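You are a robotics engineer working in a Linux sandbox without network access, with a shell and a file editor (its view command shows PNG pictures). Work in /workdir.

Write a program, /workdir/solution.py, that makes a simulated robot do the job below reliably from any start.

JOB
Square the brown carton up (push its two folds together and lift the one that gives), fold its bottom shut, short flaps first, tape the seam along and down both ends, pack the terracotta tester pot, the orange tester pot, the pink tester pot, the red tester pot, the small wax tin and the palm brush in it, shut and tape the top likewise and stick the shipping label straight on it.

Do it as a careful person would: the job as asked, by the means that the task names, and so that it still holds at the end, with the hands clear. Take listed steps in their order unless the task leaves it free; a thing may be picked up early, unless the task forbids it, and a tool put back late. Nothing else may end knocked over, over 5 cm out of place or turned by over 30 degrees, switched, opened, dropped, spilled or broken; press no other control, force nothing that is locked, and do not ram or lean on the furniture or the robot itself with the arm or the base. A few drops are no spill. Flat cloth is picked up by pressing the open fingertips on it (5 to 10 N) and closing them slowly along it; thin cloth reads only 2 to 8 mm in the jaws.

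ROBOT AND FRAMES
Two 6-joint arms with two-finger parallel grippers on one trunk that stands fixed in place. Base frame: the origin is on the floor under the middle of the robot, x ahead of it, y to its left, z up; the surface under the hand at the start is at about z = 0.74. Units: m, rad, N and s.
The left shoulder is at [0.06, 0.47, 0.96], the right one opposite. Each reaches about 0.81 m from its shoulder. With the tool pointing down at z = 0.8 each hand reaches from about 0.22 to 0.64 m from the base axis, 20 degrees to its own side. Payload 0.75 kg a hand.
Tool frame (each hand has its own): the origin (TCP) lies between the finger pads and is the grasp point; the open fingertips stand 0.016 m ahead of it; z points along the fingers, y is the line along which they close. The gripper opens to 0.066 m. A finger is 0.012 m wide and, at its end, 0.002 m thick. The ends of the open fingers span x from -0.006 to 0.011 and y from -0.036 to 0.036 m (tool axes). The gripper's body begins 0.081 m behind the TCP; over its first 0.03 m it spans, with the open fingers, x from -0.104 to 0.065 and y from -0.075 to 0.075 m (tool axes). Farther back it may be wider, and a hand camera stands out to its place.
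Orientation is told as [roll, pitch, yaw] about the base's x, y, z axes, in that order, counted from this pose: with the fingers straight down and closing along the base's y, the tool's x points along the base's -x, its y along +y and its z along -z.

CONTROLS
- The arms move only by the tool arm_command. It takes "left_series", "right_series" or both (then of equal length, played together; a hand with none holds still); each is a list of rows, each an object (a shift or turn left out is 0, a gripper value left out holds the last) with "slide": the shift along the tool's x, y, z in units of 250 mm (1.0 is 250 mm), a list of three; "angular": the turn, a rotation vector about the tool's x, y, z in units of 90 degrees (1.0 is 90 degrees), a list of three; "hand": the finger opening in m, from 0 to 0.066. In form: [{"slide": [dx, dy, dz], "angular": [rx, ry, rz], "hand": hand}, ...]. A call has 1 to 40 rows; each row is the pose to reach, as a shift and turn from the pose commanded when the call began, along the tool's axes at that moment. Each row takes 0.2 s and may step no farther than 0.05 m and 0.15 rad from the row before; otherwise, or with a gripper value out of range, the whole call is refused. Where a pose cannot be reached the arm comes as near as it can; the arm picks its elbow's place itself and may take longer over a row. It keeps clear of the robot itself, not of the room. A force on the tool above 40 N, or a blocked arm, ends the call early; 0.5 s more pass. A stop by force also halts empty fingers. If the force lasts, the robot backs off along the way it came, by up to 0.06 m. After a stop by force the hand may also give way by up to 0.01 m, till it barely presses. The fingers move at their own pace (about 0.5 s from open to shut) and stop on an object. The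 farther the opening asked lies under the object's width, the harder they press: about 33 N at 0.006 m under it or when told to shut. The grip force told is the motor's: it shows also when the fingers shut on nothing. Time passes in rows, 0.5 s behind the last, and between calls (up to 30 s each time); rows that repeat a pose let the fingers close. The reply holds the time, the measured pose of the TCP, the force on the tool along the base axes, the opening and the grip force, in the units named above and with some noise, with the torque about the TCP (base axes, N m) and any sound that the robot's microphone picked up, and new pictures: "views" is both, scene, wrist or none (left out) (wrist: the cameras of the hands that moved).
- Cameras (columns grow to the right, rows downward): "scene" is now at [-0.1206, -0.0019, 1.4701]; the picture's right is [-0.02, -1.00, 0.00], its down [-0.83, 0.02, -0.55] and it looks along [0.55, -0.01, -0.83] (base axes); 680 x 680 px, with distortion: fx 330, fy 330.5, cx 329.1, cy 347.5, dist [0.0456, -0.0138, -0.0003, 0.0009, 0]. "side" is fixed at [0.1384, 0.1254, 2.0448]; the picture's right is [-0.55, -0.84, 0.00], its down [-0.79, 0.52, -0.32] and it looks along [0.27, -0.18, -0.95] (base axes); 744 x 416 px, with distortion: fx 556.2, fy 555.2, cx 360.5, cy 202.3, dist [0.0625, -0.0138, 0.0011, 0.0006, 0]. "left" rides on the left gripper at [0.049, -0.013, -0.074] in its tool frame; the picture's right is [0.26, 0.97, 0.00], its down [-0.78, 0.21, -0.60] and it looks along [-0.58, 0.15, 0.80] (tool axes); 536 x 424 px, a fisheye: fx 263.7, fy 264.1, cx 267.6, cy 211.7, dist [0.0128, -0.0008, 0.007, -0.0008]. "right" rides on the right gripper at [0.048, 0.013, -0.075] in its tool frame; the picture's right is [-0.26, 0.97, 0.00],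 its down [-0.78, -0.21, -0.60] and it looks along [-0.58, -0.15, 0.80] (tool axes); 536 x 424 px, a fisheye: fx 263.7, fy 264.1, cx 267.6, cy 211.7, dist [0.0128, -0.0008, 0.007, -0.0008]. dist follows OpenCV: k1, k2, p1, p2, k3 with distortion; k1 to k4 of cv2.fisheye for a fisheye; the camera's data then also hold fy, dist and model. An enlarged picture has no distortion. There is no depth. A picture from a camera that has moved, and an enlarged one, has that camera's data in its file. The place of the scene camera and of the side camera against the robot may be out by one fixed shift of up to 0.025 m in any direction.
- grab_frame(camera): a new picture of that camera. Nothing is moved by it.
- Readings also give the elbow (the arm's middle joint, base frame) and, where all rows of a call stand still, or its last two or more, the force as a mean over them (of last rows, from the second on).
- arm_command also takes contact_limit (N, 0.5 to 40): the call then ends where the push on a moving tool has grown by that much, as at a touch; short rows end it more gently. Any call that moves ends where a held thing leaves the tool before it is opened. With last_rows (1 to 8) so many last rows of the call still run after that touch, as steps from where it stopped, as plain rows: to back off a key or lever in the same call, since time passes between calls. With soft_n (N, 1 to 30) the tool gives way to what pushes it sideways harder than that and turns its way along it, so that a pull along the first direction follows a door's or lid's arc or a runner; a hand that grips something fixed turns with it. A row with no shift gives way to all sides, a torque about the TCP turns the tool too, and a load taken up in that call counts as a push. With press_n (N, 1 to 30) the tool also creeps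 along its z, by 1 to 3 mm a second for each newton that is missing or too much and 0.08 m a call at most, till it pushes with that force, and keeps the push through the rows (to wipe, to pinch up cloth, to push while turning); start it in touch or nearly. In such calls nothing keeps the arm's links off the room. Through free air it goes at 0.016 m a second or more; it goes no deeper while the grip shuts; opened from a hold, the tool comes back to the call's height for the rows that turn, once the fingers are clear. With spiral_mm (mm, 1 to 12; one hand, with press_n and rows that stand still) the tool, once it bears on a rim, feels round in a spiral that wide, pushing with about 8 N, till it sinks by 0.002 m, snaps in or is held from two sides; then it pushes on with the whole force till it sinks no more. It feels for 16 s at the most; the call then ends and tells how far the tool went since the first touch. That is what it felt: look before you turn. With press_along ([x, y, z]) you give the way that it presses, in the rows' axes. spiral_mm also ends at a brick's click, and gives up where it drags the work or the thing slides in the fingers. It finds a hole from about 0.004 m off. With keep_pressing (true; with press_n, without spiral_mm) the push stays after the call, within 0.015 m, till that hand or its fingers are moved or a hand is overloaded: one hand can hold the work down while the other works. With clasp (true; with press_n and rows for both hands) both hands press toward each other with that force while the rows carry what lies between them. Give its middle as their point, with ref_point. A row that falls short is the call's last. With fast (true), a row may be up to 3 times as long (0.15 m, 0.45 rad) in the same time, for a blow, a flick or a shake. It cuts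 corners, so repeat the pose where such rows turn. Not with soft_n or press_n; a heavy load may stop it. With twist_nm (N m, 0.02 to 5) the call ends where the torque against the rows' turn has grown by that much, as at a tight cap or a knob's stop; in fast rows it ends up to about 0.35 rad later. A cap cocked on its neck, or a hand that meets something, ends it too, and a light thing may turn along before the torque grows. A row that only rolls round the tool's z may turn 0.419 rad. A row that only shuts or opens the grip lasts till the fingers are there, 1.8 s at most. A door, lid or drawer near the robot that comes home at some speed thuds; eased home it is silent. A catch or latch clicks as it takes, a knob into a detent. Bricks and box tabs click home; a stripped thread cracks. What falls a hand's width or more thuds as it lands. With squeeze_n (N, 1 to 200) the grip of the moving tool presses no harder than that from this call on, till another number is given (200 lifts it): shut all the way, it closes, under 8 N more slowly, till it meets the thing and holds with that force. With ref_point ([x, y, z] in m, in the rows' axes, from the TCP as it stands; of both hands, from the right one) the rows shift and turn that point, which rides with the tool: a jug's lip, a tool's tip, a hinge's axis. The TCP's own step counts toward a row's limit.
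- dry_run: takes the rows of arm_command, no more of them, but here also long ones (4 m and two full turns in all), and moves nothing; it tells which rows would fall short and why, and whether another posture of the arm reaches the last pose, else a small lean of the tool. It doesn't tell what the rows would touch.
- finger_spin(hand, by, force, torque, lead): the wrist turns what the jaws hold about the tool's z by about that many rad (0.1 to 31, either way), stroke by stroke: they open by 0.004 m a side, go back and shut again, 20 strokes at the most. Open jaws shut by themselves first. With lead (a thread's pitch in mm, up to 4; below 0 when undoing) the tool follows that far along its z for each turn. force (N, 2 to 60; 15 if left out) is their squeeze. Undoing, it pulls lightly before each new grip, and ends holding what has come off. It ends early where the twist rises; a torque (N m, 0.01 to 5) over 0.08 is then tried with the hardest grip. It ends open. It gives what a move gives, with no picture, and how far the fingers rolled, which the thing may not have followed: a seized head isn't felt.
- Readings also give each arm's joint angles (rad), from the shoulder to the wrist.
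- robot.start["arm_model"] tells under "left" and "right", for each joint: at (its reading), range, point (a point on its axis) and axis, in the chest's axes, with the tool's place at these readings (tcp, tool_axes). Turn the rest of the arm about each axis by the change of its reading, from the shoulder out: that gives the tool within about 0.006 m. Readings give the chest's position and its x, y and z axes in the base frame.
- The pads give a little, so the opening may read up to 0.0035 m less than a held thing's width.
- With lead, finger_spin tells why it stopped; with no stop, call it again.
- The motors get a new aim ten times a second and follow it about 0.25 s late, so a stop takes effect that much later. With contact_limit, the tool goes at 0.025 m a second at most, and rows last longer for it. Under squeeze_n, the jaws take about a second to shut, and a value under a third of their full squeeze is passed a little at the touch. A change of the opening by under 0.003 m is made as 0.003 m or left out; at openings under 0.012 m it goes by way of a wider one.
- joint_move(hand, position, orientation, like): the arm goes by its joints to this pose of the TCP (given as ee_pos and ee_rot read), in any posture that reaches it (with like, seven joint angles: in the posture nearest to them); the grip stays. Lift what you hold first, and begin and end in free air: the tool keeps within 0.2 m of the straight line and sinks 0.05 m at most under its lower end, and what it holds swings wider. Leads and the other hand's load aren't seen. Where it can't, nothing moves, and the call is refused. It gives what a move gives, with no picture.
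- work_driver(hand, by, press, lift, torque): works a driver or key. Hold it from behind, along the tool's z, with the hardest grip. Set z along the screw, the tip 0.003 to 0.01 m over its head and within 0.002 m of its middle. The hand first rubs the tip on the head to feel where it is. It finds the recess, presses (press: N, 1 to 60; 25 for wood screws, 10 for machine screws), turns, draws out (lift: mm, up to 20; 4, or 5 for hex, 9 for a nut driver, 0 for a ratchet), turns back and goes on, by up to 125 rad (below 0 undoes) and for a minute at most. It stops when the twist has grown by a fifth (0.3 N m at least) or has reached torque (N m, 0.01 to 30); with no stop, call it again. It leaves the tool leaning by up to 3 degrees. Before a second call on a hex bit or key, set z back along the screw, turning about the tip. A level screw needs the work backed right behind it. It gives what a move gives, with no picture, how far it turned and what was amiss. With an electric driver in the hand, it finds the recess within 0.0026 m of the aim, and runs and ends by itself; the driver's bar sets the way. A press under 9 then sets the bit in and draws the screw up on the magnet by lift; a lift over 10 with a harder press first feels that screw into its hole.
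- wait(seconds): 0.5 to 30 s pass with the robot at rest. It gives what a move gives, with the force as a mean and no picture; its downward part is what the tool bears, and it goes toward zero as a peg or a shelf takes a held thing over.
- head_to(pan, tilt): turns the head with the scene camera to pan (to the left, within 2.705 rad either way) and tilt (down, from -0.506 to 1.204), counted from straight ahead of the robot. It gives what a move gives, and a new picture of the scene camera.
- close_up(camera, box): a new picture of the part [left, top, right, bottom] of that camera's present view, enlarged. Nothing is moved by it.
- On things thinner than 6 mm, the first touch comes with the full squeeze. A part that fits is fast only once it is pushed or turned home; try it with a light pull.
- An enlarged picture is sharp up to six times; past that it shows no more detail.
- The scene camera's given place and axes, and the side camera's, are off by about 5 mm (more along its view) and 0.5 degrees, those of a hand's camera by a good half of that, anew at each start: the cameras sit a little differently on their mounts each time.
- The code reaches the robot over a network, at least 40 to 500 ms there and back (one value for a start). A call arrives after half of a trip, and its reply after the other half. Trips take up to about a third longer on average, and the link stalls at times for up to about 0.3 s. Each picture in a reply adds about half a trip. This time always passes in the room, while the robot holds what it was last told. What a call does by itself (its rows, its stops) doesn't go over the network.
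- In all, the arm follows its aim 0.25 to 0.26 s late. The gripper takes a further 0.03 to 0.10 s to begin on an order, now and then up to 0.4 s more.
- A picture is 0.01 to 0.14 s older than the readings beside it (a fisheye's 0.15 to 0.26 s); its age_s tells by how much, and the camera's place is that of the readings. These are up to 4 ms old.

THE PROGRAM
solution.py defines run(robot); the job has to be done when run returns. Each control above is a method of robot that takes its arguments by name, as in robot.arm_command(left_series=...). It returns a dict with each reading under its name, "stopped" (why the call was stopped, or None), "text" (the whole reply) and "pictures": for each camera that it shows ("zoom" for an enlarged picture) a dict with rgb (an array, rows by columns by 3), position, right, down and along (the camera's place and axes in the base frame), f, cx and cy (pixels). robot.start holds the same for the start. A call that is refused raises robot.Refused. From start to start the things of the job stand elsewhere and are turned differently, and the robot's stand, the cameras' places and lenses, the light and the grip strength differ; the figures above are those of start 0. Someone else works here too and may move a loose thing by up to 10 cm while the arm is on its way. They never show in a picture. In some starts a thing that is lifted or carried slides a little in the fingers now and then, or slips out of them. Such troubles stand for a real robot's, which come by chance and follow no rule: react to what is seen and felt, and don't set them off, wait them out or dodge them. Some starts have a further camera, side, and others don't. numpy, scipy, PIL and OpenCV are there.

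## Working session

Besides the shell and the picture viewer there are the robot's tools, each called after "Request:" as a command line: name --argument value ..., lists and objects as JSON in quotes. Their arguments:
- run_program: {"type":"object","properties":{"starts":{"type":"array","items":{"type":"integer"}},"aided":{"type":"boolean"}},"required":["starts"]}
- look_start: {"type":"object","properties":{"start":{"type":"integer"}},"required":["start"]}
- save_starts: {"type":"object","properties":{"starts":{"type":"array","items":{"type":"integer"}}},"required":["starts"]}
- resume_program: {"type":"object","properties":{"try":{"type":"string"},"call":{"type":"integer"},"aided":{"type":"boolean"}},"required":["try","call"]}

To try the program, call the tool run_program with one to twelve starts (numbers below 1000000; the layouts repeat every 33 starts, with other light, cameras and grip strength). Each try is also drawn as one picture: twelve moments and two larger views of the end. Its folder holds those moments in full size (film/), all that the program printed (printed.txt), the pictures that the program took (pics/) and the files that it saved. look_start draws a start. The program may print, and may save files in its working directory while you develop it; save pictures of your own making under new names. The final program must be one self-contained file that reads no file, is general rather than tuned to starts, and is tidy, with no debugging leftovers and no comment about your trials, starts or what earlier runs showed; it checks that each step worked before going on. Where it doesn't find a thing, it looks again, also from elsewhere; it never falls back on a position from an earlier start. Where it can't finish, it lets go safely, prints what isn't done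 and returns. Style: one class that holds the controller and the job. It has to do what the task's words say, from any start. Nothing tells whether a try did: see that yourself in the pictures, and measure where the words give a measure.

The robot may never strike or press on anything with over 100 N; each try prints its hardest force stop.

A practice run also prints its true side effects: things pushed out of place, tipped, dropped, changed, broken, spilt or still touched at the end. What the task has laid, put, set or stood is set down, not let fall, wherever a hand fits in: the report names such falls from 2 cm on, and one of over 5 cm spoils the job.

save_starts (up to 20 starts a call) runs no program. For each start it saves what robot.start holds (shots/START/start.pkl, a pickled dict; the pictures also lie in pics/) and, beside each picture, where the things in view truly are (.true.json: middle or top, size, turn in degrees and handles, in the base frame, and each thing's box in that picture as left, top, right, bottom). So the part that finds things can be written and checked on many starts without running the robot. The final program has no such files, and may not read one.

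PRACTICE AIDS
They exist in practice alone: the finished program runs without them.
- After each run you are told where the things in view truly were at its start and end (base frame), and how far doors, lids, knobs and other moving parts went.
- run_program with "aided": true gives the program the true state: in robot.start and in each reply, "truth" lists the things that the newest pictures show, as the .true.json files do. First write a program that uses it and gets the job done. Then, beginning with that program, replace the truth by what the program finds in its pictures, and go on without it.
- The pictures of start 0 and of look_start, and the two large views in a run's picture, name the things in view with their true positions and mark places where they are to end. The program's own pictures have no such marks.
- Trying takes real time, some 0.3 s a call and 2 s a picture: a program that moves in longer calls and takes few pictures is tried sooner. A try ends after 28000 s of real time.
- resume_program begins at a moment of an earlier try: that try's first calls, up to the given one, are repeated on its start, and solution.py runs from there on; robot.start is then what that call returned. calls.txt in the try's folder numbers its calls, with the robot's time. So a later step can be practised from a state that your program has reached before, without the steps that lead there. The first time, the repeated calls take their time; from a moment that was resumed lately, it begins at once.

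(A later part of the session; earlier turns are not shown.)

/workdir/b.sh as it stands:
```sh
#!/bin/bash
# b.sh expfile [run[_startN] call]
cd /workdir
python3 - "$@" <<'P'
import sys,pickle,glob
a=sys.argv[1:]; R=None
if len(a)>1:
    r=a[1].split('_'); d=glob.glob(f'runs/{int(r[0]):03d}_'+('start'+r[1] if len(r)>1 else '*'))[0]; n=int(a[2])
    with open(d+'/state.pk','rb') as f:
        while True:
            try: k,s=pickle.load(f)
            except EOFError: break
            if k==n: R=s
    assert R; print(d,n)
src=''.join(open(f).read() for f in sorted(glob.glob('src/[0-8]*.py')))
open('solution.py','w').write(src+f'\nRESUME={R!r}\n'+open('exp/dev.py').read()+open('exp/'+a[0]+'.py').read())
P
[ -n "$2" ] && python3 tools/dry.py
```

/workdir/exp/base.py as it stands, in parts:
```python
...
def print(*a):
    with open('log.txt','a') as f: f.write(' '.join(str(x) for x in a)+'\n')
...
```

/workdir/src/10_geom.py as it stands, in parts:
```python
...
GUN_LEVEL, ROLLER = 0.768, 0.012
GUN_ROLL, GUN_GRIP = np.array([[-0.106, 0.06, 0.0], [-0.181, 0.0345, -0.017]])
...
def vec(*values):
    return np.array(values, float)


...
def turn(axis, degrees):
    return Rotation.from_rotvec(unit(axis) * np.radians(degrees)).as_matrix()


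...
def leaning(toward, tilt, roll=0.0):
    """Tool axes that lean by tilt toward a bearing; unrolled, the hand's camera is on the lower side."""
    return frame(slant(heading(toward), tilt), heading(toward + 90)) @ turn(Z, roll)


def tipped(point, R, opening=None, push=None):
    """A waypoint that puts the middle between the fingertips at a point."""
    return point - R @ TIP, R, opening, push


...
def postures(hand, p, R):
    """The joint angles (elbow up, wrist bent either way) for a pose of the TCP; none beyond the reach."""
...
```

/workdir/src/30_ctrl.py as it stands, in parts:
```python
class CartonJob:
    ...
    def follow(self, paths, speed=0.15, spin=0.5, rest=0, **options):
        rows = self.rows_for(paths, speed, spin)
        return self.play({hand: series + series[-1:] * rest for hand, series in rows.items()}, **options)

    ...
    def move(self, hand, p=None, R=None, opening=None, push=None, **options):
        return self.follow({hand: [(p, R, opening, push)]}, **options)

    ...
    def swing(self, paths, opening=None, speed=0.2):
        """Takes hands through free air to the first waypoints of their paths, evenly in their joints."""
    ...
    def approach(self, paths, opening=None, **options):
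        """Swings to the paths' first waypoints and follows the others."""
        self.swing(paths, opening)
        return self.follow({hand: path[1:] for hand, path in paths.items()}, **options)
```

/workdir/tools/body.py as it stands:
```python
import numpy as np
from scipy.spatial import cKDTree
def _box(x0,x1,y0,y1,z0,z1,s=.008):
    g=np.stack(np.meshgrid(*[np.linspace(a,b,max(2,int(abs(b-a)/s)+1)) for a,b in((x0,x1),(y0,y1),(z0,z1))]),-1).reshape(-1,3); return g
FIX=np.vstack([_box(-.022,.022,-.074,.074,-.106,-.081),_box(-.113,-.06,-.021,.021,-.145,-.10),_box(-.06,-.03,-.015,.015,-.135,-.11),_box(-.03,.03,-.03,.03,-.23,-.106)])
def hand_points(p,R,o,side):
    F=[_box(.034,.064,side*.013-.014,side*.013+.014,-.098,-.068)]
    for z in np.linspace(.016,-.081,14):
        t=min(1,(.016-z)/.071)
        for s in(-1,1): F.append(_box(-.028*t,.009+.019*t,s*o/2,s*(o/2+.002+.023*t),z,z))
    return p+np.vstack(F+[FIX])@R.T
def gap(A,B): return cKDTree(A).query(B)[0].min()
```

```bash
cd /workdir && cat src/40_look.py src/50_square.py src/55_flaps.py src/60_tape.py
```

```text
    # ------------------------------------------------------------------ looking

    def view_of(self, camera, picture):
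        view = dict(picture, camera=camera, q=self.joints(camera) if camera in HANDS else None)
        return set_place(view, self.offsets, self.mounts)

    def look(self, camera):
        return self.view_of(camera, self.call("grab_frame", camera=camera)["pictures"][camera])

    def look_close(self, point, size):
        """An enlarged scene picture, about size wide at the point."""
        lens = set_place(self.lens, self.offsets, self.mounts)
        middle, half = project(lens, point), lens["f"] * size / 2 / ((point - lens["p"]) @ lens["R"][:, 2])
        box = np.clip(np.r_[middle - half, middle + half], 0, lens["rgb"].shape[0]).astype(int)
        return self.view_of("scene", self.call("close_up", camera="scene", box=box.tolist())["pictures"]["zoom"])

    def turn_head(self, pan, tilt):
        self.lens = self.view_of("scene", self.call("head_to", pan=pan, tilt=tilt)["pictures"]["scene"])
        return self.lens

    def park(self, *hands):
        self.swing({hand: [PARKED[hand]] for hand in hands or HANDS}, OPEN)

    def survey_poses(self, hand, middle, count):
        """Poses, as unlike each other as can be, from which the hand's camera sees the flat carton."""
        found = []
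        for toward, tilt, roll in itertools.product(range(0, 360, 20), (5, 20, 35, 50), range(0, 360, 20)):
            sight = slant(heading(toward), tilt)
            R = frame(sight, heading(roll)) @ turn(Y, 22)
            p = middle - 0.36 * sight - R @ HAND_CAMERA
            wrist = p - WRIST_TO_TCP * R[:, 2]
            q = (postures(hand, p, R) + [None])[0]
            if p[2] > 0.88 and 0.25 < p[0] < 0.56 and 0.18 < wrist[0] < 0.56 and joint_margin(q) > 0.25 and q[4] > 0.37:
                if abs(q[3]) < 1.3 and abs(q[5]) < 2.2 and abs(wrist[1] + SHOULDER[hand][1]) > 0.3:
                    found.append((q * [2, 2, 2, 1, 1.5, 0.7], (p, R)))
        spots = np.array([spot for spot, _ in found])
        chosen = [int(np.linalg.norm(spots - spots.mean(axis=0), axis=1).argmin())]
        while len(chosen) < count:
            chosen.append(int(np.linalg.norm(spots[:, None] - spots[chosen], axis=2).min(axis=1).argmax()))
        return [found[k][1] for k in sorted(chosen, key=lambda k: spots[k][5])]

    def survey(self):
        """Finds the flat carton and calibrates the arms and the cameras on it."""
        self.park()
        for pan, tilt in ((HEAD_PAN, HEAD_TILT), (0.2, 1.0), (-0.6, 0.9)):
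            place = find_flat(self.turn_head(pan, tilt))
            if place is not None:
                break
        else:
            raise RuntimeError("the flat carton is not to be seen")
        if pan != HEAD_PAN:
            self.turn_head(HEAD_PAN, HEAD_TILT)
        middle = vec(place[0], place[1], TABLE)
        views = [self.look_close(middle, 0.5)]
        for hand in HANDS:
            for goal in self.survey_poses(hand, middle, 6):
                self.swing({hand: [goal]})
                views.append(self.look(hand))
            self.park(hand)
        self.flat, offsets, self.mounts, counts = calibrate(views, place)
        for hand in HANDS:
            self.q[hand] = self.q[hand] + offsets[hand] - self.offsets[hand]
            self.aim[hand], self.offsets[hand] = arm_chain(hand, self.q[hand])[:2], offsets[hand]
        return views, counts

    # ------------------------------------------------------------------ squaring the carton up

    def tip_of(self, hand):
        p, R = self.pose(hand)
        return p + R @ TIP

    def open_carton(self, poke):
        """Pushes the folds together, lifts the raised one, and bends the walls past square so that they stay."""
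        along = about_z(self.flat[2])[:, 0]
        fold, shove, gap = vec(*self.flat[:2], TABLE) - (LENGTH + WIDTH) / 2 * along, 0.11, 0.03

        def left(d, z, tilt=20, push=None):
            return tipped(fold + d * along + z * Z, leaning(bearing(along), tilt), 0.04, push)

        def right(d, z, tilt=25, push=None, opening=gap):
            R = leaning(bearing(-along), tilt, 90)
            return tipped(fold + d * along + z * Z + R[:, 1] * np.sign(R[2, 1]) * gap / 2, R, opening, push)

        def corner(angle, inward, down=0.0, slid=0.0, **more):
            return right(slid + LENGTH - inward + WIDTH * cos(angle), WIDTH * sin(angle) + level - 0.0056 - down, **more)

        self.swing({"left": [left(-0.012, 0.1), left(-0.01, 0), left(shove, 0, 50)],
                    "right": [right(0.392, 0.1), right(0.38, 0), right(0.33, 0.16), right(0.22, 0.12)]}, gap)
        self.follow({"left": [left(-0.012, 0.02), left(-0.01, 0.003)], "right": [right(0.39, 0.02), right(0.388, 0.004)]}, speed=0.08)
        self.follow({"left": [left(-0.01, 0.001, push=-3 * Z)], "right": [right(0.388, 0.001, push=-3 * Z)]}, speed=0.03)
        floor = self.tip_of("left")[2] - TABLE
        level = self.tip_of("right")[2] - TABLE - abs(self.pose("right")[1][2, 1]) * gap / 2 + poke
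        self.follow({"left": [left(-0.01, floor, push=0), left(-0.004, floor)],
                     "right": [right(0.388, level, push=0), right(0.381, level)]}, speed=0.03)
        self.follow({"left": [left(0.004, floor)], "right": [corner(2, 0.042)]}, speed=0.04)
        self.follow({"right": [corner(9, 0.042), corner(16, 0.03), corner(24, 0.018), corner(35, 0.008), corner(45, 0.006),
                               corner(55, 0.006, 0.002)]}, speed=0.04)
        self.follow({"left": [left(slid - 0.002, floor + 0.009, tilt) for slid, tilt in
                              ((0, 22), (0.03, 30), (0.06, 38), (0.09, 46), (shove, 50))],
                     "right": [corner(angle, 0.004, down, slid) for angle, down, slid in
                               ((56, 0.002, 0), (66, 0.004, 0.03), (76, 0.006, 0.06), (86, 0.006, 0.09), (95, 0.006, shove))]}, speed=0.05)
        self.follow({"right": [corner(100, 0.004, 0.006, shove, push=-6 * Z)]})
        self.follow({"left": [left(shove - 0.04, 0.02, 50), left(shove - 0.16, 0.2, 20)]})
        self.follow({"right": [corner(angle, -0.003, 0.006, shove, push=-push * Z)
                               for angle, push in ((110, 5), (120, 3), (127, 2), (133, 2))]}, speed=0.05)
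        self.call("wait", seconds=30)
        self.follow({"right": [corner(angle, -0.003, 0.002, shove, push=0) for angle in (125, 115, 105)]
                     + [corner(98, -0.008, -0.01, shove, opening=0.05), corner(92, -0.02, -0.06, shove, opening=0.05)]}, speed=0.05)

    # ------------------------------------------------------------------ turning the carton

    def tip_over(self, centre, along, to_centre, to_along, offset):
        """Takes the carton by its end walls and turns it a quarter, its near side upward."""
        def grip(side, roll, at, axis, angle, gap, push=0.0):
            up = turn(axis, angle + 45) @ Z
            R = frame(-side * axis * cos(CLASP_LEAN) - up * sin(CLASP_LEAN), roll * np.cross(axis, up))
            spot = at + turn(axis, angle) @ (offset[0] * np.cross(Z, axis) + offset[1] * Z)
            return tipped(spot + side * axis * (LENGTH / 2 + CARD + 0.003 + gap), R, 0.05, -side * axis * push)

        stages = [(0.15, [(centre + 0.1 * Z, along, 0, 0.04), (centre, along, 0, 0.03)]),
                  (0.04, [(centre, along, 0, 0), (centre, along, 0, 0, 5)]),
                  (0.1, [(centre + 0.07 * Z, along, 0, 0, 5), *((TURNING_PLACE, -Y, angle, 0, 5) for angle in range(0, -91, -15)),
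                         (to_centre + 0.06 * Z, to_along, -90, 0, 5)]),
                  (0.04, [(to_centre, to_along, -90, 0, 5), (to_centre, to_along, -90, 0), (to_centre, to_along, -90, 0.03)]),
                  (0.15, [(to_centre + 0.1 * Z, to_along, -90, 0.05)])]
        steps = [step for _, stage in stages for step in stage]
        paths = {hand: self.best_of(hand, [[grip(side, roll, *step) for step in steps] for roll in (1, -1)])
                 for hand, side in zip(HANDS, (-1, 1))}
        self.swing(paths, 0.05)
        for speed, stage in stages:
            self.follow({hand: [path.pop(0) for _ in stage] for hand, path in paths.items()}, speed=speed)

    def stand_up(self, centre, along, to_centre, to_along):
        """Pinches the upper wall of the lying carton from its near end and stands it with that end up."""
        def hold(roll, at, axis, angle, out=0.0, opening=None, lean=0.0):
            R = turn(axis, angle)
            inward, top = R @ np.cross(Z, axis), R @ Z
            spot = at + top * (WIDTH + CARD) / 2 - inward * (HEIGHT / 2 - 0.01 + out) + axis * out * np.tan(np.radians(lean))
            return tipped(spot, frame(inward * cos(lean) - axis * sin(lean), roll * top), opening)

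        def midway(t):
            at = centre + t * (to_centre - centre)
            return vec(at[0], at[1], TABLE + 0.17), unit(along + t * (to_along - along)), -90 * t

        stages = [(0.15, [(centre + 0.1 * Z, along, 0, 0.115), (centre, along, 0, 0.105, 0.04)]),
                  (0.08, [(centre, along, 0)]),
                  (0.1, [*(midway(t) for t in np.linspace(0, 1, 7)), (to_centre + 0.015 * Z, to_along, -90)]),
                  (0.03, [(to_centre, to_along, -90)]),
                  (0.1, [(to_centre, to_along, -90, 0.05, 0.03, 15), (to_centre, to_along, -90, 0.11, 0.03, 28)])]
        path = self.best_of("right", [[hold(roll, *step) for _, stage in stages for step in stage] for roll in (1, -1)])
        self.swing({"right": path}, 0.04)
        for number, (speed, stage) in enumerate(stages):
            self.follow({"right": [path.pop(0) for _ in stage]}, speed=speed)
            if number in (1, 3):
                self.grip("right", 0.0 if number == 1 else 0.03)

    # ------------------------------------------------------------------ folding the flaps

    def on_box(self, along, across, up):
        """A point from the middle of the box's rim: toward its right end, toward its far side and upward."""
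        return self.rim + along * self.axis + across * np.cross(Z, self.axis) + up * Z

    def on_flap(self, outward, angle, radius, aside=0.0):
        """A point on the outer face of the flap that is hinged toward outward, and the push that folds it."""
        long = abs(outward @ self.axis) < 0.5
        hinge = self.rim + (LONG_HINGE * outward if long else SHORT_HINGE * outward - 0.004 * Z)
        inward = slant(-outward, 90 - angle)
        moment = (1.4 if long else 1.0) * np.interp(angle, (0, 15, 90), (0, 0.17, 0.23))
        return hinge + radius * slant(-outward, 180 - angle) - CARD / 2 * inward + aside, moment / radius * inward

    def fold_short_flaps(self):
        """Both hands fold a flap each; the right hand's open fingers end holding both down."""
        aside = 0.02 * np.cross(Z, self.axis)

        def left(angle, up=0.0):
            point, push = self.on_flap(-self.axis, angle, 0.068 - max(angle, 0) / 6000, aside)
            return reaching("left", point + (up + 0.003 * sin(angle)) * Z, 72 - max(angle, 0) * 0.09, 0.04, push)

        def right(angle, up=0.0):
            point, push = self.on_flap(self.axis, angle, 0.075, aside)
            R = turn(self.axis, -max(angle, 0) / 14) @ frame(slant(self.axis, max(angle, 0) / 16), -self.axis)
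            return tipped(point + OPEN / 2 * R[:, 1] + up * Z, R, OPEN, push)

        self.approach({"left": [left(-20, 0.05), left(-8)], "right": [right(-8, 0.04), right(-8)]})
        self.follow({"left": [left(angle) for angle in (0, 15, 30, 45, 60, 75, 90, 96, 96)],
                     "right": [right(angle) for angle in (0, 15, 30, 45, 58, 68, 76, 85, 96)]}, speed=0.05)
        self.follow({"left": [reaching("left", self.on_box(-0.11, 0.01, 0.025), 63, push=0),
                              reaching("left", self.on_box(-0.17, -0.02, 0.06), 80, 0.03)],
                     "right": [(None, None, None, -5.5 * Z)] * 2})

    def fold_long_flaps(self):
        """The left hand turns the near flap by its corner, the right hand pushes the far one and then both shut."""
        across, upright = np.cross(Z, self.axis), leaning(bearing(self.axis), 0)

        def left(angle, back=0.0, opening=None, push=None):
            R = turn(self.axis, -angle) @ leaning(bearing(self.axis), 80)
            point = self.on_flap(-across, angle, 0.064, -0.086 * self.axis)[0] + CARD / 2 * R[:, 1]
            return tipped(point - back * R[:, 2], R, opening, push)

        def right(angle, up=0.0):
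            point, push = self.on_flap(across, angle, np.interp(angle, (0, 60, 90), (0.073, 0.066, 0.05)), -0.01 * self.axis)
            return tipped(point - OPEN / 2 * across + up * Z, upright, OPEN, push)

        self.follow({"left": [left(0, 0.05, 0.03), left(0)]}, speed=0.1)
        self.grip("left", 0.0)
        self.follow({"left": [left(angle, push=-3 * Z) for angle in (15, 30)]}, speed=0.05)
        self.follow({"left": [left(angle, push=-3 * Z) for angle in (45, 55)]}, speed=0.05)
        self.follow({"right": [(self.aim["right"][0] + 0.02 * Z + 0.008 * across, None, 0.05, 0),
                               tipped(self.on_box(0.02, 0.04, 0.1), leaning(bearing(self.axis) + 90, 0))],
                     "left": [left(60), left(65)]})
        self.follow({"right": [right(-8, 0.03), right(-8)]})
        for angles in ((0, 15, 30), (45, 60, 68)):
            steps = [right(angle) for angle in angles]
            self.follow({"right": steps, "left": [left(65, push=-3 * Z - step[3] * [1, 1, 0] * 0.7) for step in steps]}, speed=0.05)
        self.follow({"left": [left(65, 0, 0.012, 0), left(65, 0.004), left(65, 0.06)]}, speed=0.08)
        self.follow({"right": [tipped(self.on_box(-0.01, 0, 0.002), upright, OPEN, -12 * Z)]}, speed=0.04)

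    # ------------------------------------------------------------------ taping

    def hold_seam(self):
        """The left hand takes the shut flaps over from the right one, and they walk along till it is near the middle."""
        def left(along, up, push=None, tilt=52):
            return reaching("left", self.on_box(along, 0, up), tilt, 0.05, push)

        def right(along, up, push=None):
            return tipped(self.on_box(along, 0, up), leaning(bearing(self.axis), 0), OPEN, push)

        self.follow({"left": [left(-0.15, 0.04, tilt=80), left(-0.13, 0.04, tilt=58), left(-0.085, 0.012)]}, speed=0.08)
        self.follow({"left": [left(-0.085, 0.003, -8 * Z)]}, speed=0.03)
        self.follow({"right": [right(-0.01, 0.015, 0), right(0.06, 0.015), right(0.06, 0.003, -8 * Z)]}, speed=0.08)
        self.follow({"left": [left(-0.085, 0.015, 0), left(-0.03, 0.015), left(-0.03, 0.003, -12 * Z)]}, speed=0.08)
        self.follow({"right": [right(0.06, 0.02, 0), right(0.16, 0.1)]})

    def take_gun(self):
        roller, G = self.gun
        R = G @ leaning(0, 30)
        tips = roller + G @ GUN_GRIP
        self.approach({"right": [tipped(tips + 0.14 * Z, R), tipped(tips + 0.02 * Z - 0.03 * R[:, 2], R, 0.05)]}, 0.05)
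        self.make_up("right")
        self.follow({"right": [tipped(tips, R)]}, speed=0.06)
        self.make_up("right")
        self.grip("right", 0.0)
        self.hold_gun(GUN_GRIP + vec(0.003, -0.0035, -0.004), leaning(0, 37.5))
        self.ease("right")
        self.shift("right", 0.16 * Z, speed=0.08)

    def hold_gun(self, tips, R):
        """Notes where the fingertips are and how the hand is turned, in the gun's axes."""
        self.in_hand = (tips - R @ TIP, R)
        self.contact["right"] = -R.T @ self.in_hand[0]

    def gun_at(self, along, up, lean, push=None, across=0.0):
        """A waypoint that has the roller on the seam's line and the handle leaning toward the box's right end."""
        nose = slant(-self.axis, lean)
        G = np.stack([nose, np.cross(np.cross(self.axis, Z), nose), np.cross(self.axis, Z)], axis=1)
        return self.on_box(along, across, up) + G @ self.in_hand[0], G @ self.in_hand[1], None, push

    def flip_wrist(self, to):
        """Takes the right wrist through its straight posture to a waypoint while the roller stays in its place."""
        start, roller = self.q["right"], self.contact["right"]
        end = next(q for q in postures("right", *to[:2]) if q[4] * start[4] < 0)
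        places = [p + R @ roller for p, R in (self.aim["right"], to[:2])]
        steps, q = [], start
        for t in np.linspace(0, 1, 25)[1:]:
            wrist = (start + t * (end - start))[3:]

            def miss(arm):
                p, R = arm_chain("right", np.r_[arm, wrist])[:2]
                return p + R @ roller - places[0] - t * (places[1] - places[0])

            q = np.r_[least_squares(miss, q[:3]).x, wrist]
            steps.append(q)
        self.lead_joints("right", steps, spin=0.3)

    def roll(self, *path, speed=0.04):
        """Leads the roller through places (along, up) with a lean and a push (toward the left end, downward)."""
        return self.follow({"right": [self.gun_at(along, up, lean, -leftward * self.axis - down * Z)
                                      for along, up, lean, leftward, down in path]}, speed=speed)

    def start_strip(self):
        """Sticks the tape on the right end, and rolls it up and over the edge till it holds the flaps."""
        self.swing({"right": [self.gun_at(0.2, 0.03, 50), self.gun_at(0.13, -TAPE_DOWN, 50), self.gun_at(0.04, 0.02, 20)]})
        self.roll((ON_END + 0.015, 0.01 - TAPE_DOWN, 50, 0, 0), speed=0.1)
        self.make_up("right")
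        self.roll((ON_END, 0.01 - TAPE_DOWN, 50, 2.5, 0))
        self.roll((ON_END, -0.005, 45, 2.5, 0), (ON_END - 0.008, ON_TOP, 38, 2, 0))
        self.roll((0.1, ON_TOP, 28, 1.5, 2))
        self.roll((0.08, ON_TOP, 22, 1, 4), (0.03, ON_TOP, 20, 0.5, 4))

    def finish_strip(self):
        """Rolls the tape on along the seam and down the left end, where the gun's blade cuts it."""
        def holding(up, push=None):
            return tipped(self.on_box(-0.06, 0.058, up), leaning(bearing(self.axis) - 41, 60), 0.01, push)

        self.follow({"left": [reaching("left", self.on_box(-0.035, 0, 0.02), 52, push=0),
                              reaching("left", self.on_box(-0.12, 0.04, 0.06), 45)]})
        self.approach({"left": [holding(0.03), holding(0.003, -10 * Z)]}, speed=0.05)
        self.roll((0.03, ON_TOP + 0.02, 20, 0, 0))
        self.flip_wrist(self.gun_at(0.03, ON_TOP + 0.02, -20))
        self.roll((0.04, ON_TOP + 0.01, -20, 0, 0))
        self.make_up("right")
        self.roll((0.04, ON_TOP, -20, 0, 4), (-0.04, ON_TOP, -30, 0.5, 4))
        self.roll((-0.1, ON_TOP, -48, 0.5, 3))
        self.roll((0.005 - ON_END, ON_TOP - 0.002, -55, 0, 1.5), (-ON_END, -0.002, -60, -2, 1), (-ON_END, -0.01, -62, -5, 1))
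        self.roll((-ON_END, -TAPE_DOWN, -62, -5, 1))
        self.roll((-ON_END, -TAPE_DOWN, -36, -3, 0))
        self.roll((-ON_END - 0.03, 0.01 - TAPE_DOWN, -36, 0, 0), (-ON_END - 0.03, 0.06, -30, 0, 0), (0.03, 0.08, -20, 0, 0), speed=0.1)
        self.follow({"left": [holding(0.03, 0)]})
        self.swing({"left": [PARKED["left"]]})
        self.flip_wrist(self.gun_at(0.04, 0.08, 20))

    def put_gun_back(self):
        roller, G = self.gun
        p, R = roller + G @ self.in_hand[0], G @ self.in_hand[1]
        self.roll((0.2, 0.06, 40, 0, 0), speed=0.15)
        self.approach({"right": [(p + 0.16 * Z, R), (p + 0.025 * Z, R)]}, speed=0.1)
        self.contact["right"] = TIP
        self.make_up("right")
        self.move("right", p - 0.002 * Z, speed=0.03)
        self.grip("right", 0.05)
        self.ease("right")
        self.follow({"right": [(p + 0.02 * Z - 0.03 * R[:, 2], R), (p + 0.16 * Z, R)]})
```

```bash
cd /workdir && cat exp/dev.py tools/dry.py exp/e42.py exp/e20.py
```

```text
import json, pickle, time
DRY=False
np.set_printoptions(precision=3,suppress=True,linewidth=170)
def log(*a):
    with open('log.txt','a') as f: f.write(' '.join(str(x) for x in a)+'\n')
class Dev(CartonJob):
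    SKIP=('robot','now','T','watch','follow','approach','roll')
    watch=None
    def follow(s,*a,**k):
        r=super().follow(*a,**k)
        if s.watch: s.zoom(*s.watch)
        if getattr(s,'rolling',0) and 'right' in a[0]: roller(s)
        return r
    quiet=False
    def __init__(s,robot):
        s.n=0; s.T={}
        super().__init__(robot)
        if RESUME:
            d=pickle.loads(RESUME); s.__dict__.update(d); s.quiet=False
            if 'q' not in d: s.q={h:postures(h,*s.aim[h])[0] for h in HANDS}
    def dump(s):
        d={k:v for k,v in s.__dict__.items() if k not in s.SKIP}
        def strip(v):
            if isinstance(v,dict): return {k:(strip(x) if k!='rgb' else np.zeros(x.shape[:2]+(0,),np.uint8)) for k,x in v.items() if k!='smooth'}
            return v
        with open('state.pk','ab') as f: pickle.dump((s.n,pickle.dumps(strip(d))),f)
    def call(s,name,**a):
        s.dump()
        r=super().call(name,**a); s.n+=1
        if r.get('truth') is not None and r.get('pictures'): s.T={t['name'].replace('brown carton ',''):t for t in r['truth']}
        return r
    def play(s,rows,**o):
        ok=super().play(rows,**o); L=s.now
        if ok:
            with open('joints.pk','ab') as f:
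                for h in HANDS: pickle.dump((h,h in rows,arm_joints(h,*s.sent[h],s.q[h]),s.joints(h),s.way[h],L[h+'_force'],L[h+'_moment'],s.push[h],s.contact[h] is not TIP,s.sent[h],s.read_pose(h)),f)
        if not s.quiet or not ok:
          for h in rows:
            p,R=s.pose(h)
            log(f"#{s.n} t={L['time_s']:.0f} {h[0]} tip={p+R@TIP} d={np.round(s.held_back(h)*1000).astype(int)} dR={np.round(np.degrees(rotvec(R@s.aim[h][1].T))).astype(int)} F={np.round(L[h+'_force']).astype(int)} o={L[h+'_opening']*1000:.1f} g={L[h+'_grasp_force']:.0f}")
        extra=[l[:200] for l in L['text'].split('\n') if not l.startswith(('time_s','left_','right_','chest','head pan','left joints','right joints','stops so'))]
        if extra: log('   ',extra)
        return ok
    def set_joints(s,h):
        j=s.joints(h); t=s.now['time_s']; q=s.q[h]; super().set_joints(h); far=np.abs(j+s.offsets[h]-q).max()
        if far>.2 or not s.quiet: log(f"#{s.n} joints {h[0]} by {far:.2f} in {s.now['time_s']-t:.1f}s",np.round(s.held_back(h)*1000).astype(int),np.round(np.degrees(rotvec(s.pose(h)[1]@s.aim[h][1].T)),1),s.now['stopped'] or '')
    def zoom(s,P,size):
        v=s.look_close(np.array(P,float),size); s.truth(); return v
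    def truth(s):
        T=getattr(s,'T',{})
        log(f'  @{s.n}',' | '.join(f"{n} {t.get('centre',t.get('top'))} y{t.get('yaw')} t{t.get('tilt')}" for n,t in T.items() if n in('brown carton','red tape gun')),'|',
            ' '.join(f"{n[0].upper()}{n.split()[1][0]}={t['now']:.0f}" for n,t in sorted(T.items()) if 'now' in t and n.split()[0] in('left','right','front','back')))
def tip(P,R,o=None,side=0,push=None): return (np.array(P,float)-R@(TIP+Y*side*(o or 0)/2),R,o,push)
def run(robot):
    b=Dev(robot)
    try: script(b)
    except Exception:
        import traceback; log('\n'.join(l for l in traceback.format_exc().split('\n') if 'solution.py' in l or l[:1].isalpha())[-600:])
    b.dump()
def camdown(h,t): return leaning(h,t)
def camup(h,t): return camdown(h,t)@turn(Z,180)
def flatframe(b):
    e=about_z(b.flat[2])[:,0]; n=np.cross(e,Z); L=vec(*b.flat[:2],0.74)-0.19*e
    return L,e,n,(lambda d,w,z:L+d*e+w*n+z*Z)
def trueflat(b):
    if DRY: return
    if 'brown carton' in b.T: t=b.T['brown carton']; c=vec(*t['centre'][:2],.74)
    else: t=b.T['inside']; c=vec(*t['top'][:2],.74)+0.045*heading(t['yaw']+90)
    yaw=t['yaw']
    ax=[v['axis'] for k,v in b.T.items() if k.endswith('wall')]
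    if ax: yaw=yaw+wrap(bearing(ax[0])+90-yaw,180)
    b.flat=vec(*(c+.08*heading(yaw))[:2],np.radians(yaw))
def angle(b):
    for k,s in (('left wall',1),('right wall',1),('back wall',-1)):
        if k in b.T: return b.T[k]['now'] if s>0 else 180-b.T[k]['now']
def tz(b,h): return b.pose(h)[0]+b.pose(h)[1]@TIP
def truebox(b,lying,default):
    "centre and long axis of the squared tube from the truth"
    if DRY: return default
    T=b.T; fl=[k for k in T if k.startswith(('back','front')) and k.endswith('flap')]
    e=unit(vec(*T[fl[0]]['axis'][:2],0)); e=e if e[1]<0 else -e; m=np.cross(Z,e)
    if lying:
        t=T.get('back wall'); t=t if t and t['centre'][2]>.85 else T['brown carton']
        a=angle(b); c=vec(*t['centre'][:2],.74+.0834)
        if t is T.get('back wall'): c=c-e*.08*cos(a)
        return c,e
    P=[vec(*T[k]['pivot']) for k in fl]; S=[T[k] for k in T if k.startswith(('left','right')) and k.endswith('flap')]
    top=lambda t:t['pivot'][2]>.80 and t['pivot'][2]>max(x['pivot'][2] for x in S)-.03
    return None
def dumpT(b):
    for k,t in b.T.items():
        if 'wall' in k or 'flap' in k or k in('brown carton','inside'): log('    ',k,t.get('centre',t.get('top')),t.get('pivot',''),t.get('axis',''),t.get('now',''))
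def setbox(b,end='bottom'):
    "rim centre and axis of the standing box from the truth"
    if DRY: return
    T=b.T; F={k.split()[0]:t for k,t in T.items() if k.endswith(end+' flap')}
    t=F.get('front') or F.get('back'); e=unit(vec(*t['axis'][:2],0)); e=e if e@b.axis>0 else -e; m=np.cross(Z,e)
    Lg=[vec(*F[k]['pivot']) for k in('front','back') if k in F]; S=[vec(*F[k]['pivot']) for k in('left','right') if k in F]
    est=[p-m*LONG_HINGE*np.sign((p-b.rim)@m) for p in Lg]+[p-e*SHORT_HINGE*np.sign((p-b.rim)@e)+.004*Z for p in S]
    c=np.mean(est,axis=0); log('  box',c,round(bearing(e),1),'moved',np.round((c-b.rim)@np.array([e,m,Z]).T*1000),'n',len(est)); b.rim,b.axis=c,e
def truegun(b,c=(0.515,-0.417),yaw=10):
    t=b.T.get('red tape gun')
    if t: c,yaw=t['centre'],t['yaw']
    G=turn(Z,yaw); b.gun=(vec(c[0],c[1],GUN_LEVEL)+G@vec(.1385,-.0525,0),G)
def roller(b):
    p,R=b.pose('right'); G=R@b.in_hand[1].T; r=p-G@b.in_hand[0]
    A=np.array([b.axis,np.cross(Z,b.axis),Z]); t=b.T.get('red tape gun')
    log('    roller',np.round(A@(r-b.rim)*1000),'gun true-model',t and np.round(A@(t['centre']-r+G@vec(.1385,-.0525,0))*1000),'axis',np.round(np.degrees(A@G[:,2])))
def inhand(b,t=37.5,z=-.021):
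    R=leaning(0,t); b.in_hand=(vec(-.178,.031,z)-R@TIP,R); b.contact['right']=-R.T@b.in_hand[0]
def truehand(b):
    "in-hand pose from the truth while the gun is about level"
    t=b.T.get('red tape gun')
    if not t: return
    G=turn(Z,t['yaw'])@turn(Y,t['tilt']); r=vec(*t['centre'])+G@vec(.1385,-.0525,0); p,R=b.pose('right')
    Rh=G.T@R; tips=G.T@(p+R@TIP-r); log('  in hand',np.round(tips*1000),np.round(np.degrees(rotvec(Rh@leaning(0,37.5).T)),1)); b.hold_gun(tips,Rh)
"""kinematic dry run of solution.py (resume state inside) to catch reach errors and bugs"""
import body,os,sys,pickle,numpy as np
os.makedirs('/workdir/tmp/dry',exist_ok=True); os.chdir('/workdir/tmp/dry')
for f in os.listdir('.'): os.remove(f)
G={}; exec(compile(open('/workdir/solution.py').read(),'solution.py','exec'),G)
Rot=G['Rotation']; st=pickle.loads(G['RESUME'])
class Mock:
    class Refused(Exception): pass
    def __init__(s):
        s.P=dict(st['sent']); s.q=st.get('q') or {h:G['postures'](h,*s.P[h])[0] for h in s.P}; s.q=dict(s.q); s.o={'left':.066,'right':.066}; s.t=0; s.n=st['n']; s.start=s.reply()
    def reply(s):
        r=dict(stopped=None,text='',time_s=s.t,pictures={})
        for h,(p,R) in s.P.items():
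            q=s.q[h]
            if q is None: q=np.zeros(6); print('DRY: no ik',h,p)
            q=q+G['joint_lag'](h,q,np.zeros(6),np.zeros(3),np.zeros(3)); p,R=G['arm_chain'](h,q)[:2]
            r.update({h+'_ee_pos':list(p),h+'_ee_rot':list(Rot.from_matrix(R@G['TOOL_DOWN']).as_euler('xyz')),h+'_joint angles':list(np.insert(q*G['JOINT_SIGN'][h],2,0)),
                h+'_force':[0,0,0],h+'_moment':[0,0,0],h+'_opening':s.o[h],h+'_grasp_force':0})
        return r
    def arm_command(s,**a):
        s.n+=1; P0=dict(s.P); n=max(len(a.get(h+'_series') or []) for h in s.P); assert n<=40; worst=1; step=0
        for k in range(n):
            for h in s.P:
                rows=a.get(h+'_series')
                if not rows: continue
                r=rows[k]; p0,R0=P0[h]; last=s.P[h]
                p=p0+R0@np.array(r['slide'])*.25; R=R0@Rot.from_rotvec(np.array(r['angular'])*np.pi/2).as_matrix()
                if np.linalg.norm(p-last[0])>0.05 or np.linalg.norm(G['rotvec'](last[1].T@R))>0.15: print('DRY: step too long',h,p)
                q=G['arm_joints'](h,p,R,s.q[h])
                if q is not None: step=max(step,np.abs(q-s.q[h]).max()); s.q[h]=q
                s.P[h]=(p,R); s.o[h]=r.get('hand',s.o[h])
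            if np.linalg.norm(s.P['left'][0]-s.P['right'][0])<.35: 
                A,B=[body.hand_points(*s.P[h],s.o[h],1 if h=='right' else -1) for h in s.P]; d,i=body.cKDTree(A).query(B); j=d.argmin()
                if d[j]<worst: worst=d[j]; who=[(h,np.round((x-s.P[h][0])@s.P[h][1]*1000).astype(int).tolist()) for h,x in zip(s.P,(A[i[j]],B[j]))]
        if worst<.03: print(f'DRY #{s.n}: hands {worst*1000:.0f} mm apart',who)
        if step>.5: print(f'DRY #{s.n}: joint step {step:.2f}')
        s.t+=n*.2+.7; return s.reply()
    def joint_move(s,hand,position,orientation,like=None):
        s.n+=1; s.P[hand]=(np.array(position),Rot.from_euler('xyz',orientation).as_matrix()@G['TOOL_DOWN'])
        s.q[hand]=G['arm_joints'](hand,*s.P[hand],np.delete(like,2)*G['JOINT_SIGN'][hand] if like else s.q[hand]); return s.reply()
    def wait(s,seconds): s.n+=1; s.t+=seconds; return s.reply()
    def pic(s,name):
        s.n+=1; r=s.reply(); r['pictures']={name:dict(st['lens'],rgb=np.zeros((680,680,3),np.uint8))}; return r
    def close_up(s,**a): return s.pic('zoom')
    def grab_frame(s,camera): return s.pic(camera)
    def head_to(s,**a): return s.pic('scene')
G['DRY']=True
m=Mock(); G['run'](m)
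L=open('log.txt').read() if os.path.exists('log.txt') else ''
print('DRY t=%.0f'%m.t, L[L.index('Traceback'):][-500:] if 'Traceback' in L else ('ok' if 'Error' not in L else L[-400:]))
def script(b):
    self=b; b.quiet=True; b.contact=dict.fromkeys(HANDS,TIP)
    c,e=vec(.426,-.161,.823),heading(-73.2)
    b.stand_up(c,e,vec(.395,-.19,.74+.131),heading(-59))
    b.park(); b.rim,b.axis=vec(.398,-.186,.922),heading(-59); W=(vec(.40,-.19,.92),.45)
    b.zoom(*W); setbox(b)
    b.fold_short_flaps(); b.zoom(*W); setbox(b)
    b.fold_long_flaps(); b.zoom(*W); setbox(b); b.quiet=False
    b.hold_seam(); b.zoom(*W); setbox(b); b.zoom(vec(.45,-.4,.8),.4); truegun(b)
    b.take_gun(); b.zoom(vec(.5,-.4,.92),.4); roller(b)
    b.watch=W; b.rolling=True
    b.tape_seam()
def script(b):
    L,e,n,at=flatframe(b); C=vec(.42,-.1,.8)
    RL=camdown(-55,15); RR=camdown(40,10)
    y0=np.degrees(b.flat[2]); y1=-72; M0=vec(*b.flat[:2],.74); M1=vec(.345,.045,.74)+.19*heading(y1)
    def pts(t,z=0,push=None):
        M=M0+t*(M1-M0); e=heading(y0+t*(y1-y0))
        return {'left':tip(M-.14*e+(.009+z)*Z,RL,0.0,0,push),'right':tip(M+.10*e+(.011+z)*Z,RR,0.0,0,push)}
    seq=lambda *P:{h:[p[h] for p in P] for h in HANDS}
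    b.swing({h:p[:2] for h,p in pts(0,.08).items()},0.0)
    b.follow(seq(pts(0,.005)),speed=0.1)
    b.follow(seq(pts(0,0,-6*Z),*[pts(t) for t in np.linspace(0,1,6)[1:]]),speed=0.06)
    b.follow({h:[(b.aim[h][0]-b.held_back(h)*[1,1,0],None)] for h in HANDS},speed=0.04)
    b.follow({h:[(b.pose(h)[0],None,None,0),(b.pose(h)[0]+.08*Z,None)] for h in HANDS})
    b.zoom(C,0.6)
    if DRY: b.T['brown carton']=dict(centre=M1-.08*heading(y1),yaw=y1)
    t=b.T['inside'] if 'inside' in b.T else b.T['brown carton']; e=heading(t['yaw']); 
    c=vec(*t['top'][:2],.74)+0.045*heading(t['yaw']+90) if 'top' in t else vec(*t['centre'][:2],.74)
    b.flat=vec(*(c+.08*e)[:2],np.radians(t['yaw'])); log(b.flat,M1)
    L,e,n,at=flatframe(b); w=0; o=0.04
    RL=camdown(bearing(e),20); RR=camdown(bearing(-e),25)
    b.swing({'left':tip(at(-.012,w,.1),RL)[:2],'right':tip(at(.392,w,.1),RR)[:2]},o)
    b.follow({'left':[tip(at(-.010,w,.003),RL)],'right':[tip(at(.39,w,.004),RR)]},speed=0.08)
    b.follow({'left':[tip(at(-.004,w,.001),RL,push=-3*Z)],'right':[tip(at(.384,w,.003),RR)]},speed=0.03)
    b.follow({'left':[(None,None)],'right':[(None,None)]},rest=10,clasp=True,press_n=14); log(b.now['text'][:200], [k for k in b.now])
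    arc=lambda a,push=None:tip(at(.224+.16*np.cos(np.radians(a)),w,.16*np.sin(np.radians(a))-.002),RR,push=push)
    for a0,a1,F in((2,20,14),(20,50,5)):
        b.follow({'left':[(None,None)]*3,'right':[arc(a) for a in np.linspace(a0,a1,4)[1:]]},speed=0.03,clasp=True,press_n=F)
        b.zoom(C,0.6)
```

```bash
cd /workdir && cat > tmp/q.py <<'E'
import sys; sys.path.insert(0,'tools')
from lib import *
for c,yaw in (((.515,-.417),10),((.60,-.45),0),((.48,-.65),-12),((.65,-.6),12),((.45,-.45),-12)):
  G=turn(Z,yaw); roller=vec(*c,GUN_LEVEL)+G@vec(.1385,-.0525,0)
  for t in (30,37.5):
    R=G@leaning(0,t); tips=roller+G@GUN_GRIP
    print(c,t,[ (lambda q: q and np.round(q[0][3:5],2).tolist())(postures('right',*tipped(tips+h*Z,R)[:2])) for h in (0,.05,.1,.16)])
E
python3 tmp/q.py; cat tools/lib.py | head -40; cat tools/m.py | head -30
```

```text
(0.515, -0.417) 30 [[2.2, 0.09], [0.58, 0.13], [0.25, 0.29], [0.15, 0.49]]
(0.515, -0.417) 37.5 [[2.82, 0.3], [2.45, 0.15], [0.95, 0.12], [0.32, 0.31]]
(0.6, -0.45) 30 [[-0.02, 0.12], [-0.01, 0.25], [-0.01, 0.39], [-0.0, 0.57]]
(0.6, -0.45) 37.5 [[-3.11, 0.1], [-0.11, 0.03], [-0.02, 0.18], [-0.01, 0.36]]
(0.48, -0.65) 30 [[1.68, 0.17], [0.88, 0.22], [0.51, 0.35], [0.33, 0.54]]
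(0.48, -0.65) 37.5 [[2.38, 0.32], [1.89, 0.23], [1.14, 0.24], [0.61, 0.39]]
(0.65, -0.6) 30 [[0.6, 0.51], [0.51, 0.6], [0.44, 0.7], [0.38, 0.85]]
(0.65, -0.6) 37.5 [[1.02, 0.43], [0.85, 0.49], [0.7, 0.57], [0.58, 0.7]]
(0.45, -0.45) 30 [[-2.39, 0.25], [-1.44, 0.17], [-0.63, 0.29], [-0.35, 0.51]]
(0.45, -0.45) 37.5 [[-2.62, 0.47], [-2.28, 0.3], [-1.42, 0.23], [-0.66, 0.38]]
import glob,json,pickle,sys,os,time
for f in sorted(glob.glob('/workdir/src/[0-8]*.py')): pass
exec(''.join(open(f).read() for f in sorted(glob.glob('/workdir/src/[0-8]*.py'))))
np.set_printoptions(precision=3,suppress=True,linewidth=170)
def plain(pic):
    v=dict(pic); v['p']=np.array(pic['position'],float); u,_,w=np.linalg.svd(np.array([pic['right'],pic['down'],pic['along']],float).T); v['R']=u@w; return v
def loadview(path):
    path=path.replace('.png',''); d=json.load(open(path+'.json')); d['rgb']=cv2.imread(path+'.png')[...,::-1].copy(); return plain(d)
def truth(s):
    T={}
    for f in sorted(glob.glob(f'/workdir/shots/{s}/pics/*.true.json')):
        for t in json.load(open(f))['things']: T[t['name'].replace('brown carton ','')]=t
    return T
#!/usr/bin/env python3
"""m.py RUN [ids...] [-c cols] [-s size] : montage of pictures -> tmp/m.png"""
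import sys,glob,cv2,numpy as np,os
a=sys.argv[1:]; cols=3; size=520; out='tmp/m.png'; kind=''
for f in('-c','-s','-o','-k'):
    if f in a:
        i=a.index(f); v=a[i+1]; del a[i:i+2]
        if f=='-c': cols=int(v)
        elif f=='-s': size=int(v)
        elif f=='-k': kind=v
        else: out=v
d=sorted(glob.glob('runs/*'))[-1] if a[0]=='last' else glob.glob(f'runs/{int(a[0]):03d}_*')[0]
fs=sorted(glob.glob(d+'/pics/*.png'),key=lambda f:int(os.path.basename(f).split('_')[0]))
num=lambda f:int(os.path.basename(f).split('_')[0])
if len(a)>1:
    sel=[]
    for x in a[1:]:
        lo,hi=(x.split('-')+[x])[:2] if '-' in x else (x,x)
        sel+=[f for f in fs if int(lo)<=num(f)<=int(hi)]
    fs=sel
else: fs=[f for f in fs if num(f)>0]
if kind: fs=[f for f in fs if any(k in os.path.basename(f) for k in kind.split(','))]
ims=[]
for f in fs:
    im=cv2.imread(f); h,w=im.shape[:2]; k=size/max(h,w); im=cv2.resize(im,(int(w*k),int(h*k)),interpolation=cv2.INTER_AREA)
    im=(255*(im/255.)**0.8).astype(np.uint8)
    c=np.zeros((size,size,3),np.uint8); c[:im.shape[0],:im.shape[1]]=im
    cv2.putText(c,os.path.basename(f)[:-4],(4,18),0,0.6,(0,255,255),2); ims.append(c)
while len(ims)%cols: ims.append(ims[0]*0)
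cv2.imwrite(out,np.vstack([np.hstack(ims[i:i+cols]) for i in range(0,len(ims),cols)])); print(d,len(fs))
```

```bash
cd /workdir && python3 - <<'E'
import re
f='src/60_tape.py'; s=open(f).read()
s=s.replace('''        self.approach({"right": [(p + 0.16 * Z, R), (p + 0.025 * Z, R)]}, speed=0.1)
''','''        self.swing({"right": [(p + 0.16 * Z, R)]})
        self.swing({"right": [(p + 0.03 * Z, R), (p, R)]}, speed=0.1)
''')
s=s.replace('''        self.follow({"right": [(p + 0.02 * Z - 0.03 * R[:, 2], R), (p + 0.16 * Z, R)]})
''','''        self.move("right", p + 0.015 * Z - 0.03 * R[:, 2])
        self.swing({"right": [(p + 0.16 * Z, R)]})
''')
open(f,'w').write(s)
E
./b.sh e46 63 155
```

```text
runs/063_start22 155
DRY t=92 ok
```

Request:
resume_program --try "063_start22" --call 155 --aided true

```text
start 22: the program ran to its end; ended at 462 s after 44 calls; force stops 2, the hardest at 40 N; side effects: none; picture: runs/064_start22/film.png
truly, at the start (base frame, m): brown carton middle [0.48, -0.005, 0.742], turned -90.0 degrees; terracotta tester pot middle [0.656, 0.117, 0.766], turned 44.0 degrees; brown carton inside top [0.435, -0.005, 0.823], turned -90.0 degrees; orange tester pot middle [0.316, 0.181, 0.766], turned 121.0 degrees; pink tester pot middle [0.449, 0.139, 0.766], turned -119.0 degrees; red tester pot middle [0.467, 0.268, 0.766], turned -69.0 degrees; small wax tin middle [0.548, 0.328, 0.754], turned -126.0 degrees; palm brush middle [0.35, 0.31, 0.771], turned 65.0 degrees; shipping label middle [0.64, 0.225, 0.815], turned -90.0 degrees; brown carton left bottom flap middle [0.393, 0.025, 0.748], turned to 0.0 degrees (shut 90.0, open 0.0); brown carton front bottom flap middle [0.389, -0.005, 0.742], turned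 to 0.0 degrees (shut 90.0, open 0.0); brown carton left wall middle [0.48, 0.025, 0.748], turned to 2.0 degrees (shut 90.0, open 0.0); brown carton back bottom flap middle [0.389, -0.165, 0.751], turned to 0.0 degrees (shut 90.0, open 0.0); brown carton back wall middle [0.48, -0.165, 0.751], turned to 178.0 degrees (shut 90.0, open 0.0); brown carton left top flap middle [0.567, 0.025, 0.748], turned to 0.0 degrees (shut 90.0, open 0.0); brown carton front top flap middle [0.571, -0.005, 0.742], turned to 0.0 degrees (shut 90.0, open 0.0)
truly, at the end (base frame, m): brown carton middle [0.336, -0.175, 0.871], turned -67.0 degrees; terracotta tester pot middle [0.656, 0.117, 0.766], turned 44.0 degrees; brown carton inside top [0.411, -0.143, 0.916], turned -67.0 degrees; orange tester pot middle [0.316, 0.181, 0.766], turned 121.0 degrees; pink tester pot middle [0.449, 0.139, 0.766], turned -119.0 degrees; red tester pot middle [0.467, 0.268, 0.766], turned -69.0 degrees; small wax tin middle [0.548, 0.328, 0.754], turned -126.0 degrees; palm brush middle [0.35, 0.31, 0.771], turned 65.0 degrees; shipping label middle [0.64, 0.225, 0.815], turned -90.0 degrees; spindle middle [0.415, -0.665, 0.808], turned -90.0 degrees; spindle middle [0.415, -0.725, 0.808], turned -90.0 degrees; brown carton right wall middle [0.456, -0.247, 0.871], turned to 88.8 degrees (shut 90.0, open 0.0); brown carton right bottom flap middle [0.441, -0.209, 0.918], turned to 90.0 degrees (shut 90.0, open 0.0); red tape gun middle [0.518, -0.418, 0.769], turned 10.0 degrees; brown carton front bottom flap middle [0.374, -0.159, 0.922], turned to 90.2 degrees (shut 90.0, open 0.0); brown carton right top flap middle [0.455, -0.246, 0.784], turned to 1.3 degrees (shut 90.0, open 0.0)
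truly, parts that move: brown carton left bottom flap turns from 90 (shut) to 0 (open) degrees: 0 at the start, 0 to 90 on the way, 90 at the end; brown carton front bottom flap turns from 90 (shut) to 0 (open) degrees: 0 at the start, 0 to 90.2 on the way, 90.2 at the end; brown carton left wall turns from 90 (shut) to 0 (open) degrees: 2 at the start, 2 to 88.8 on the way, 88.8 at the end; brown carton back bottom flap turns from 90 (shut) to 0 (open) degrees: 0 at the start, 0 to 90.3 on the way, 90.3 at the end; brown carton back wall turns from 90 (shut) to 0 (open) degrees: 178 at the start, 91.2 to 178 on the way, 91.2 at the end; brown carton left top flap turns from 90 (shut) to 0 (open) degrees: 0 at the start, 0 to 2.2 on the way, 1.5 at the end; brown carton front top flap turns from 90 (shut) to 0 (open) degrees: 0 at the start, 0 to 0.3 on the way, 0.3 at the end; brown carton right bottom flap turns from 90 (shut) to 0 (open) degrees: 90 at the start, 90 to 90 on the way, 90 at the end
```

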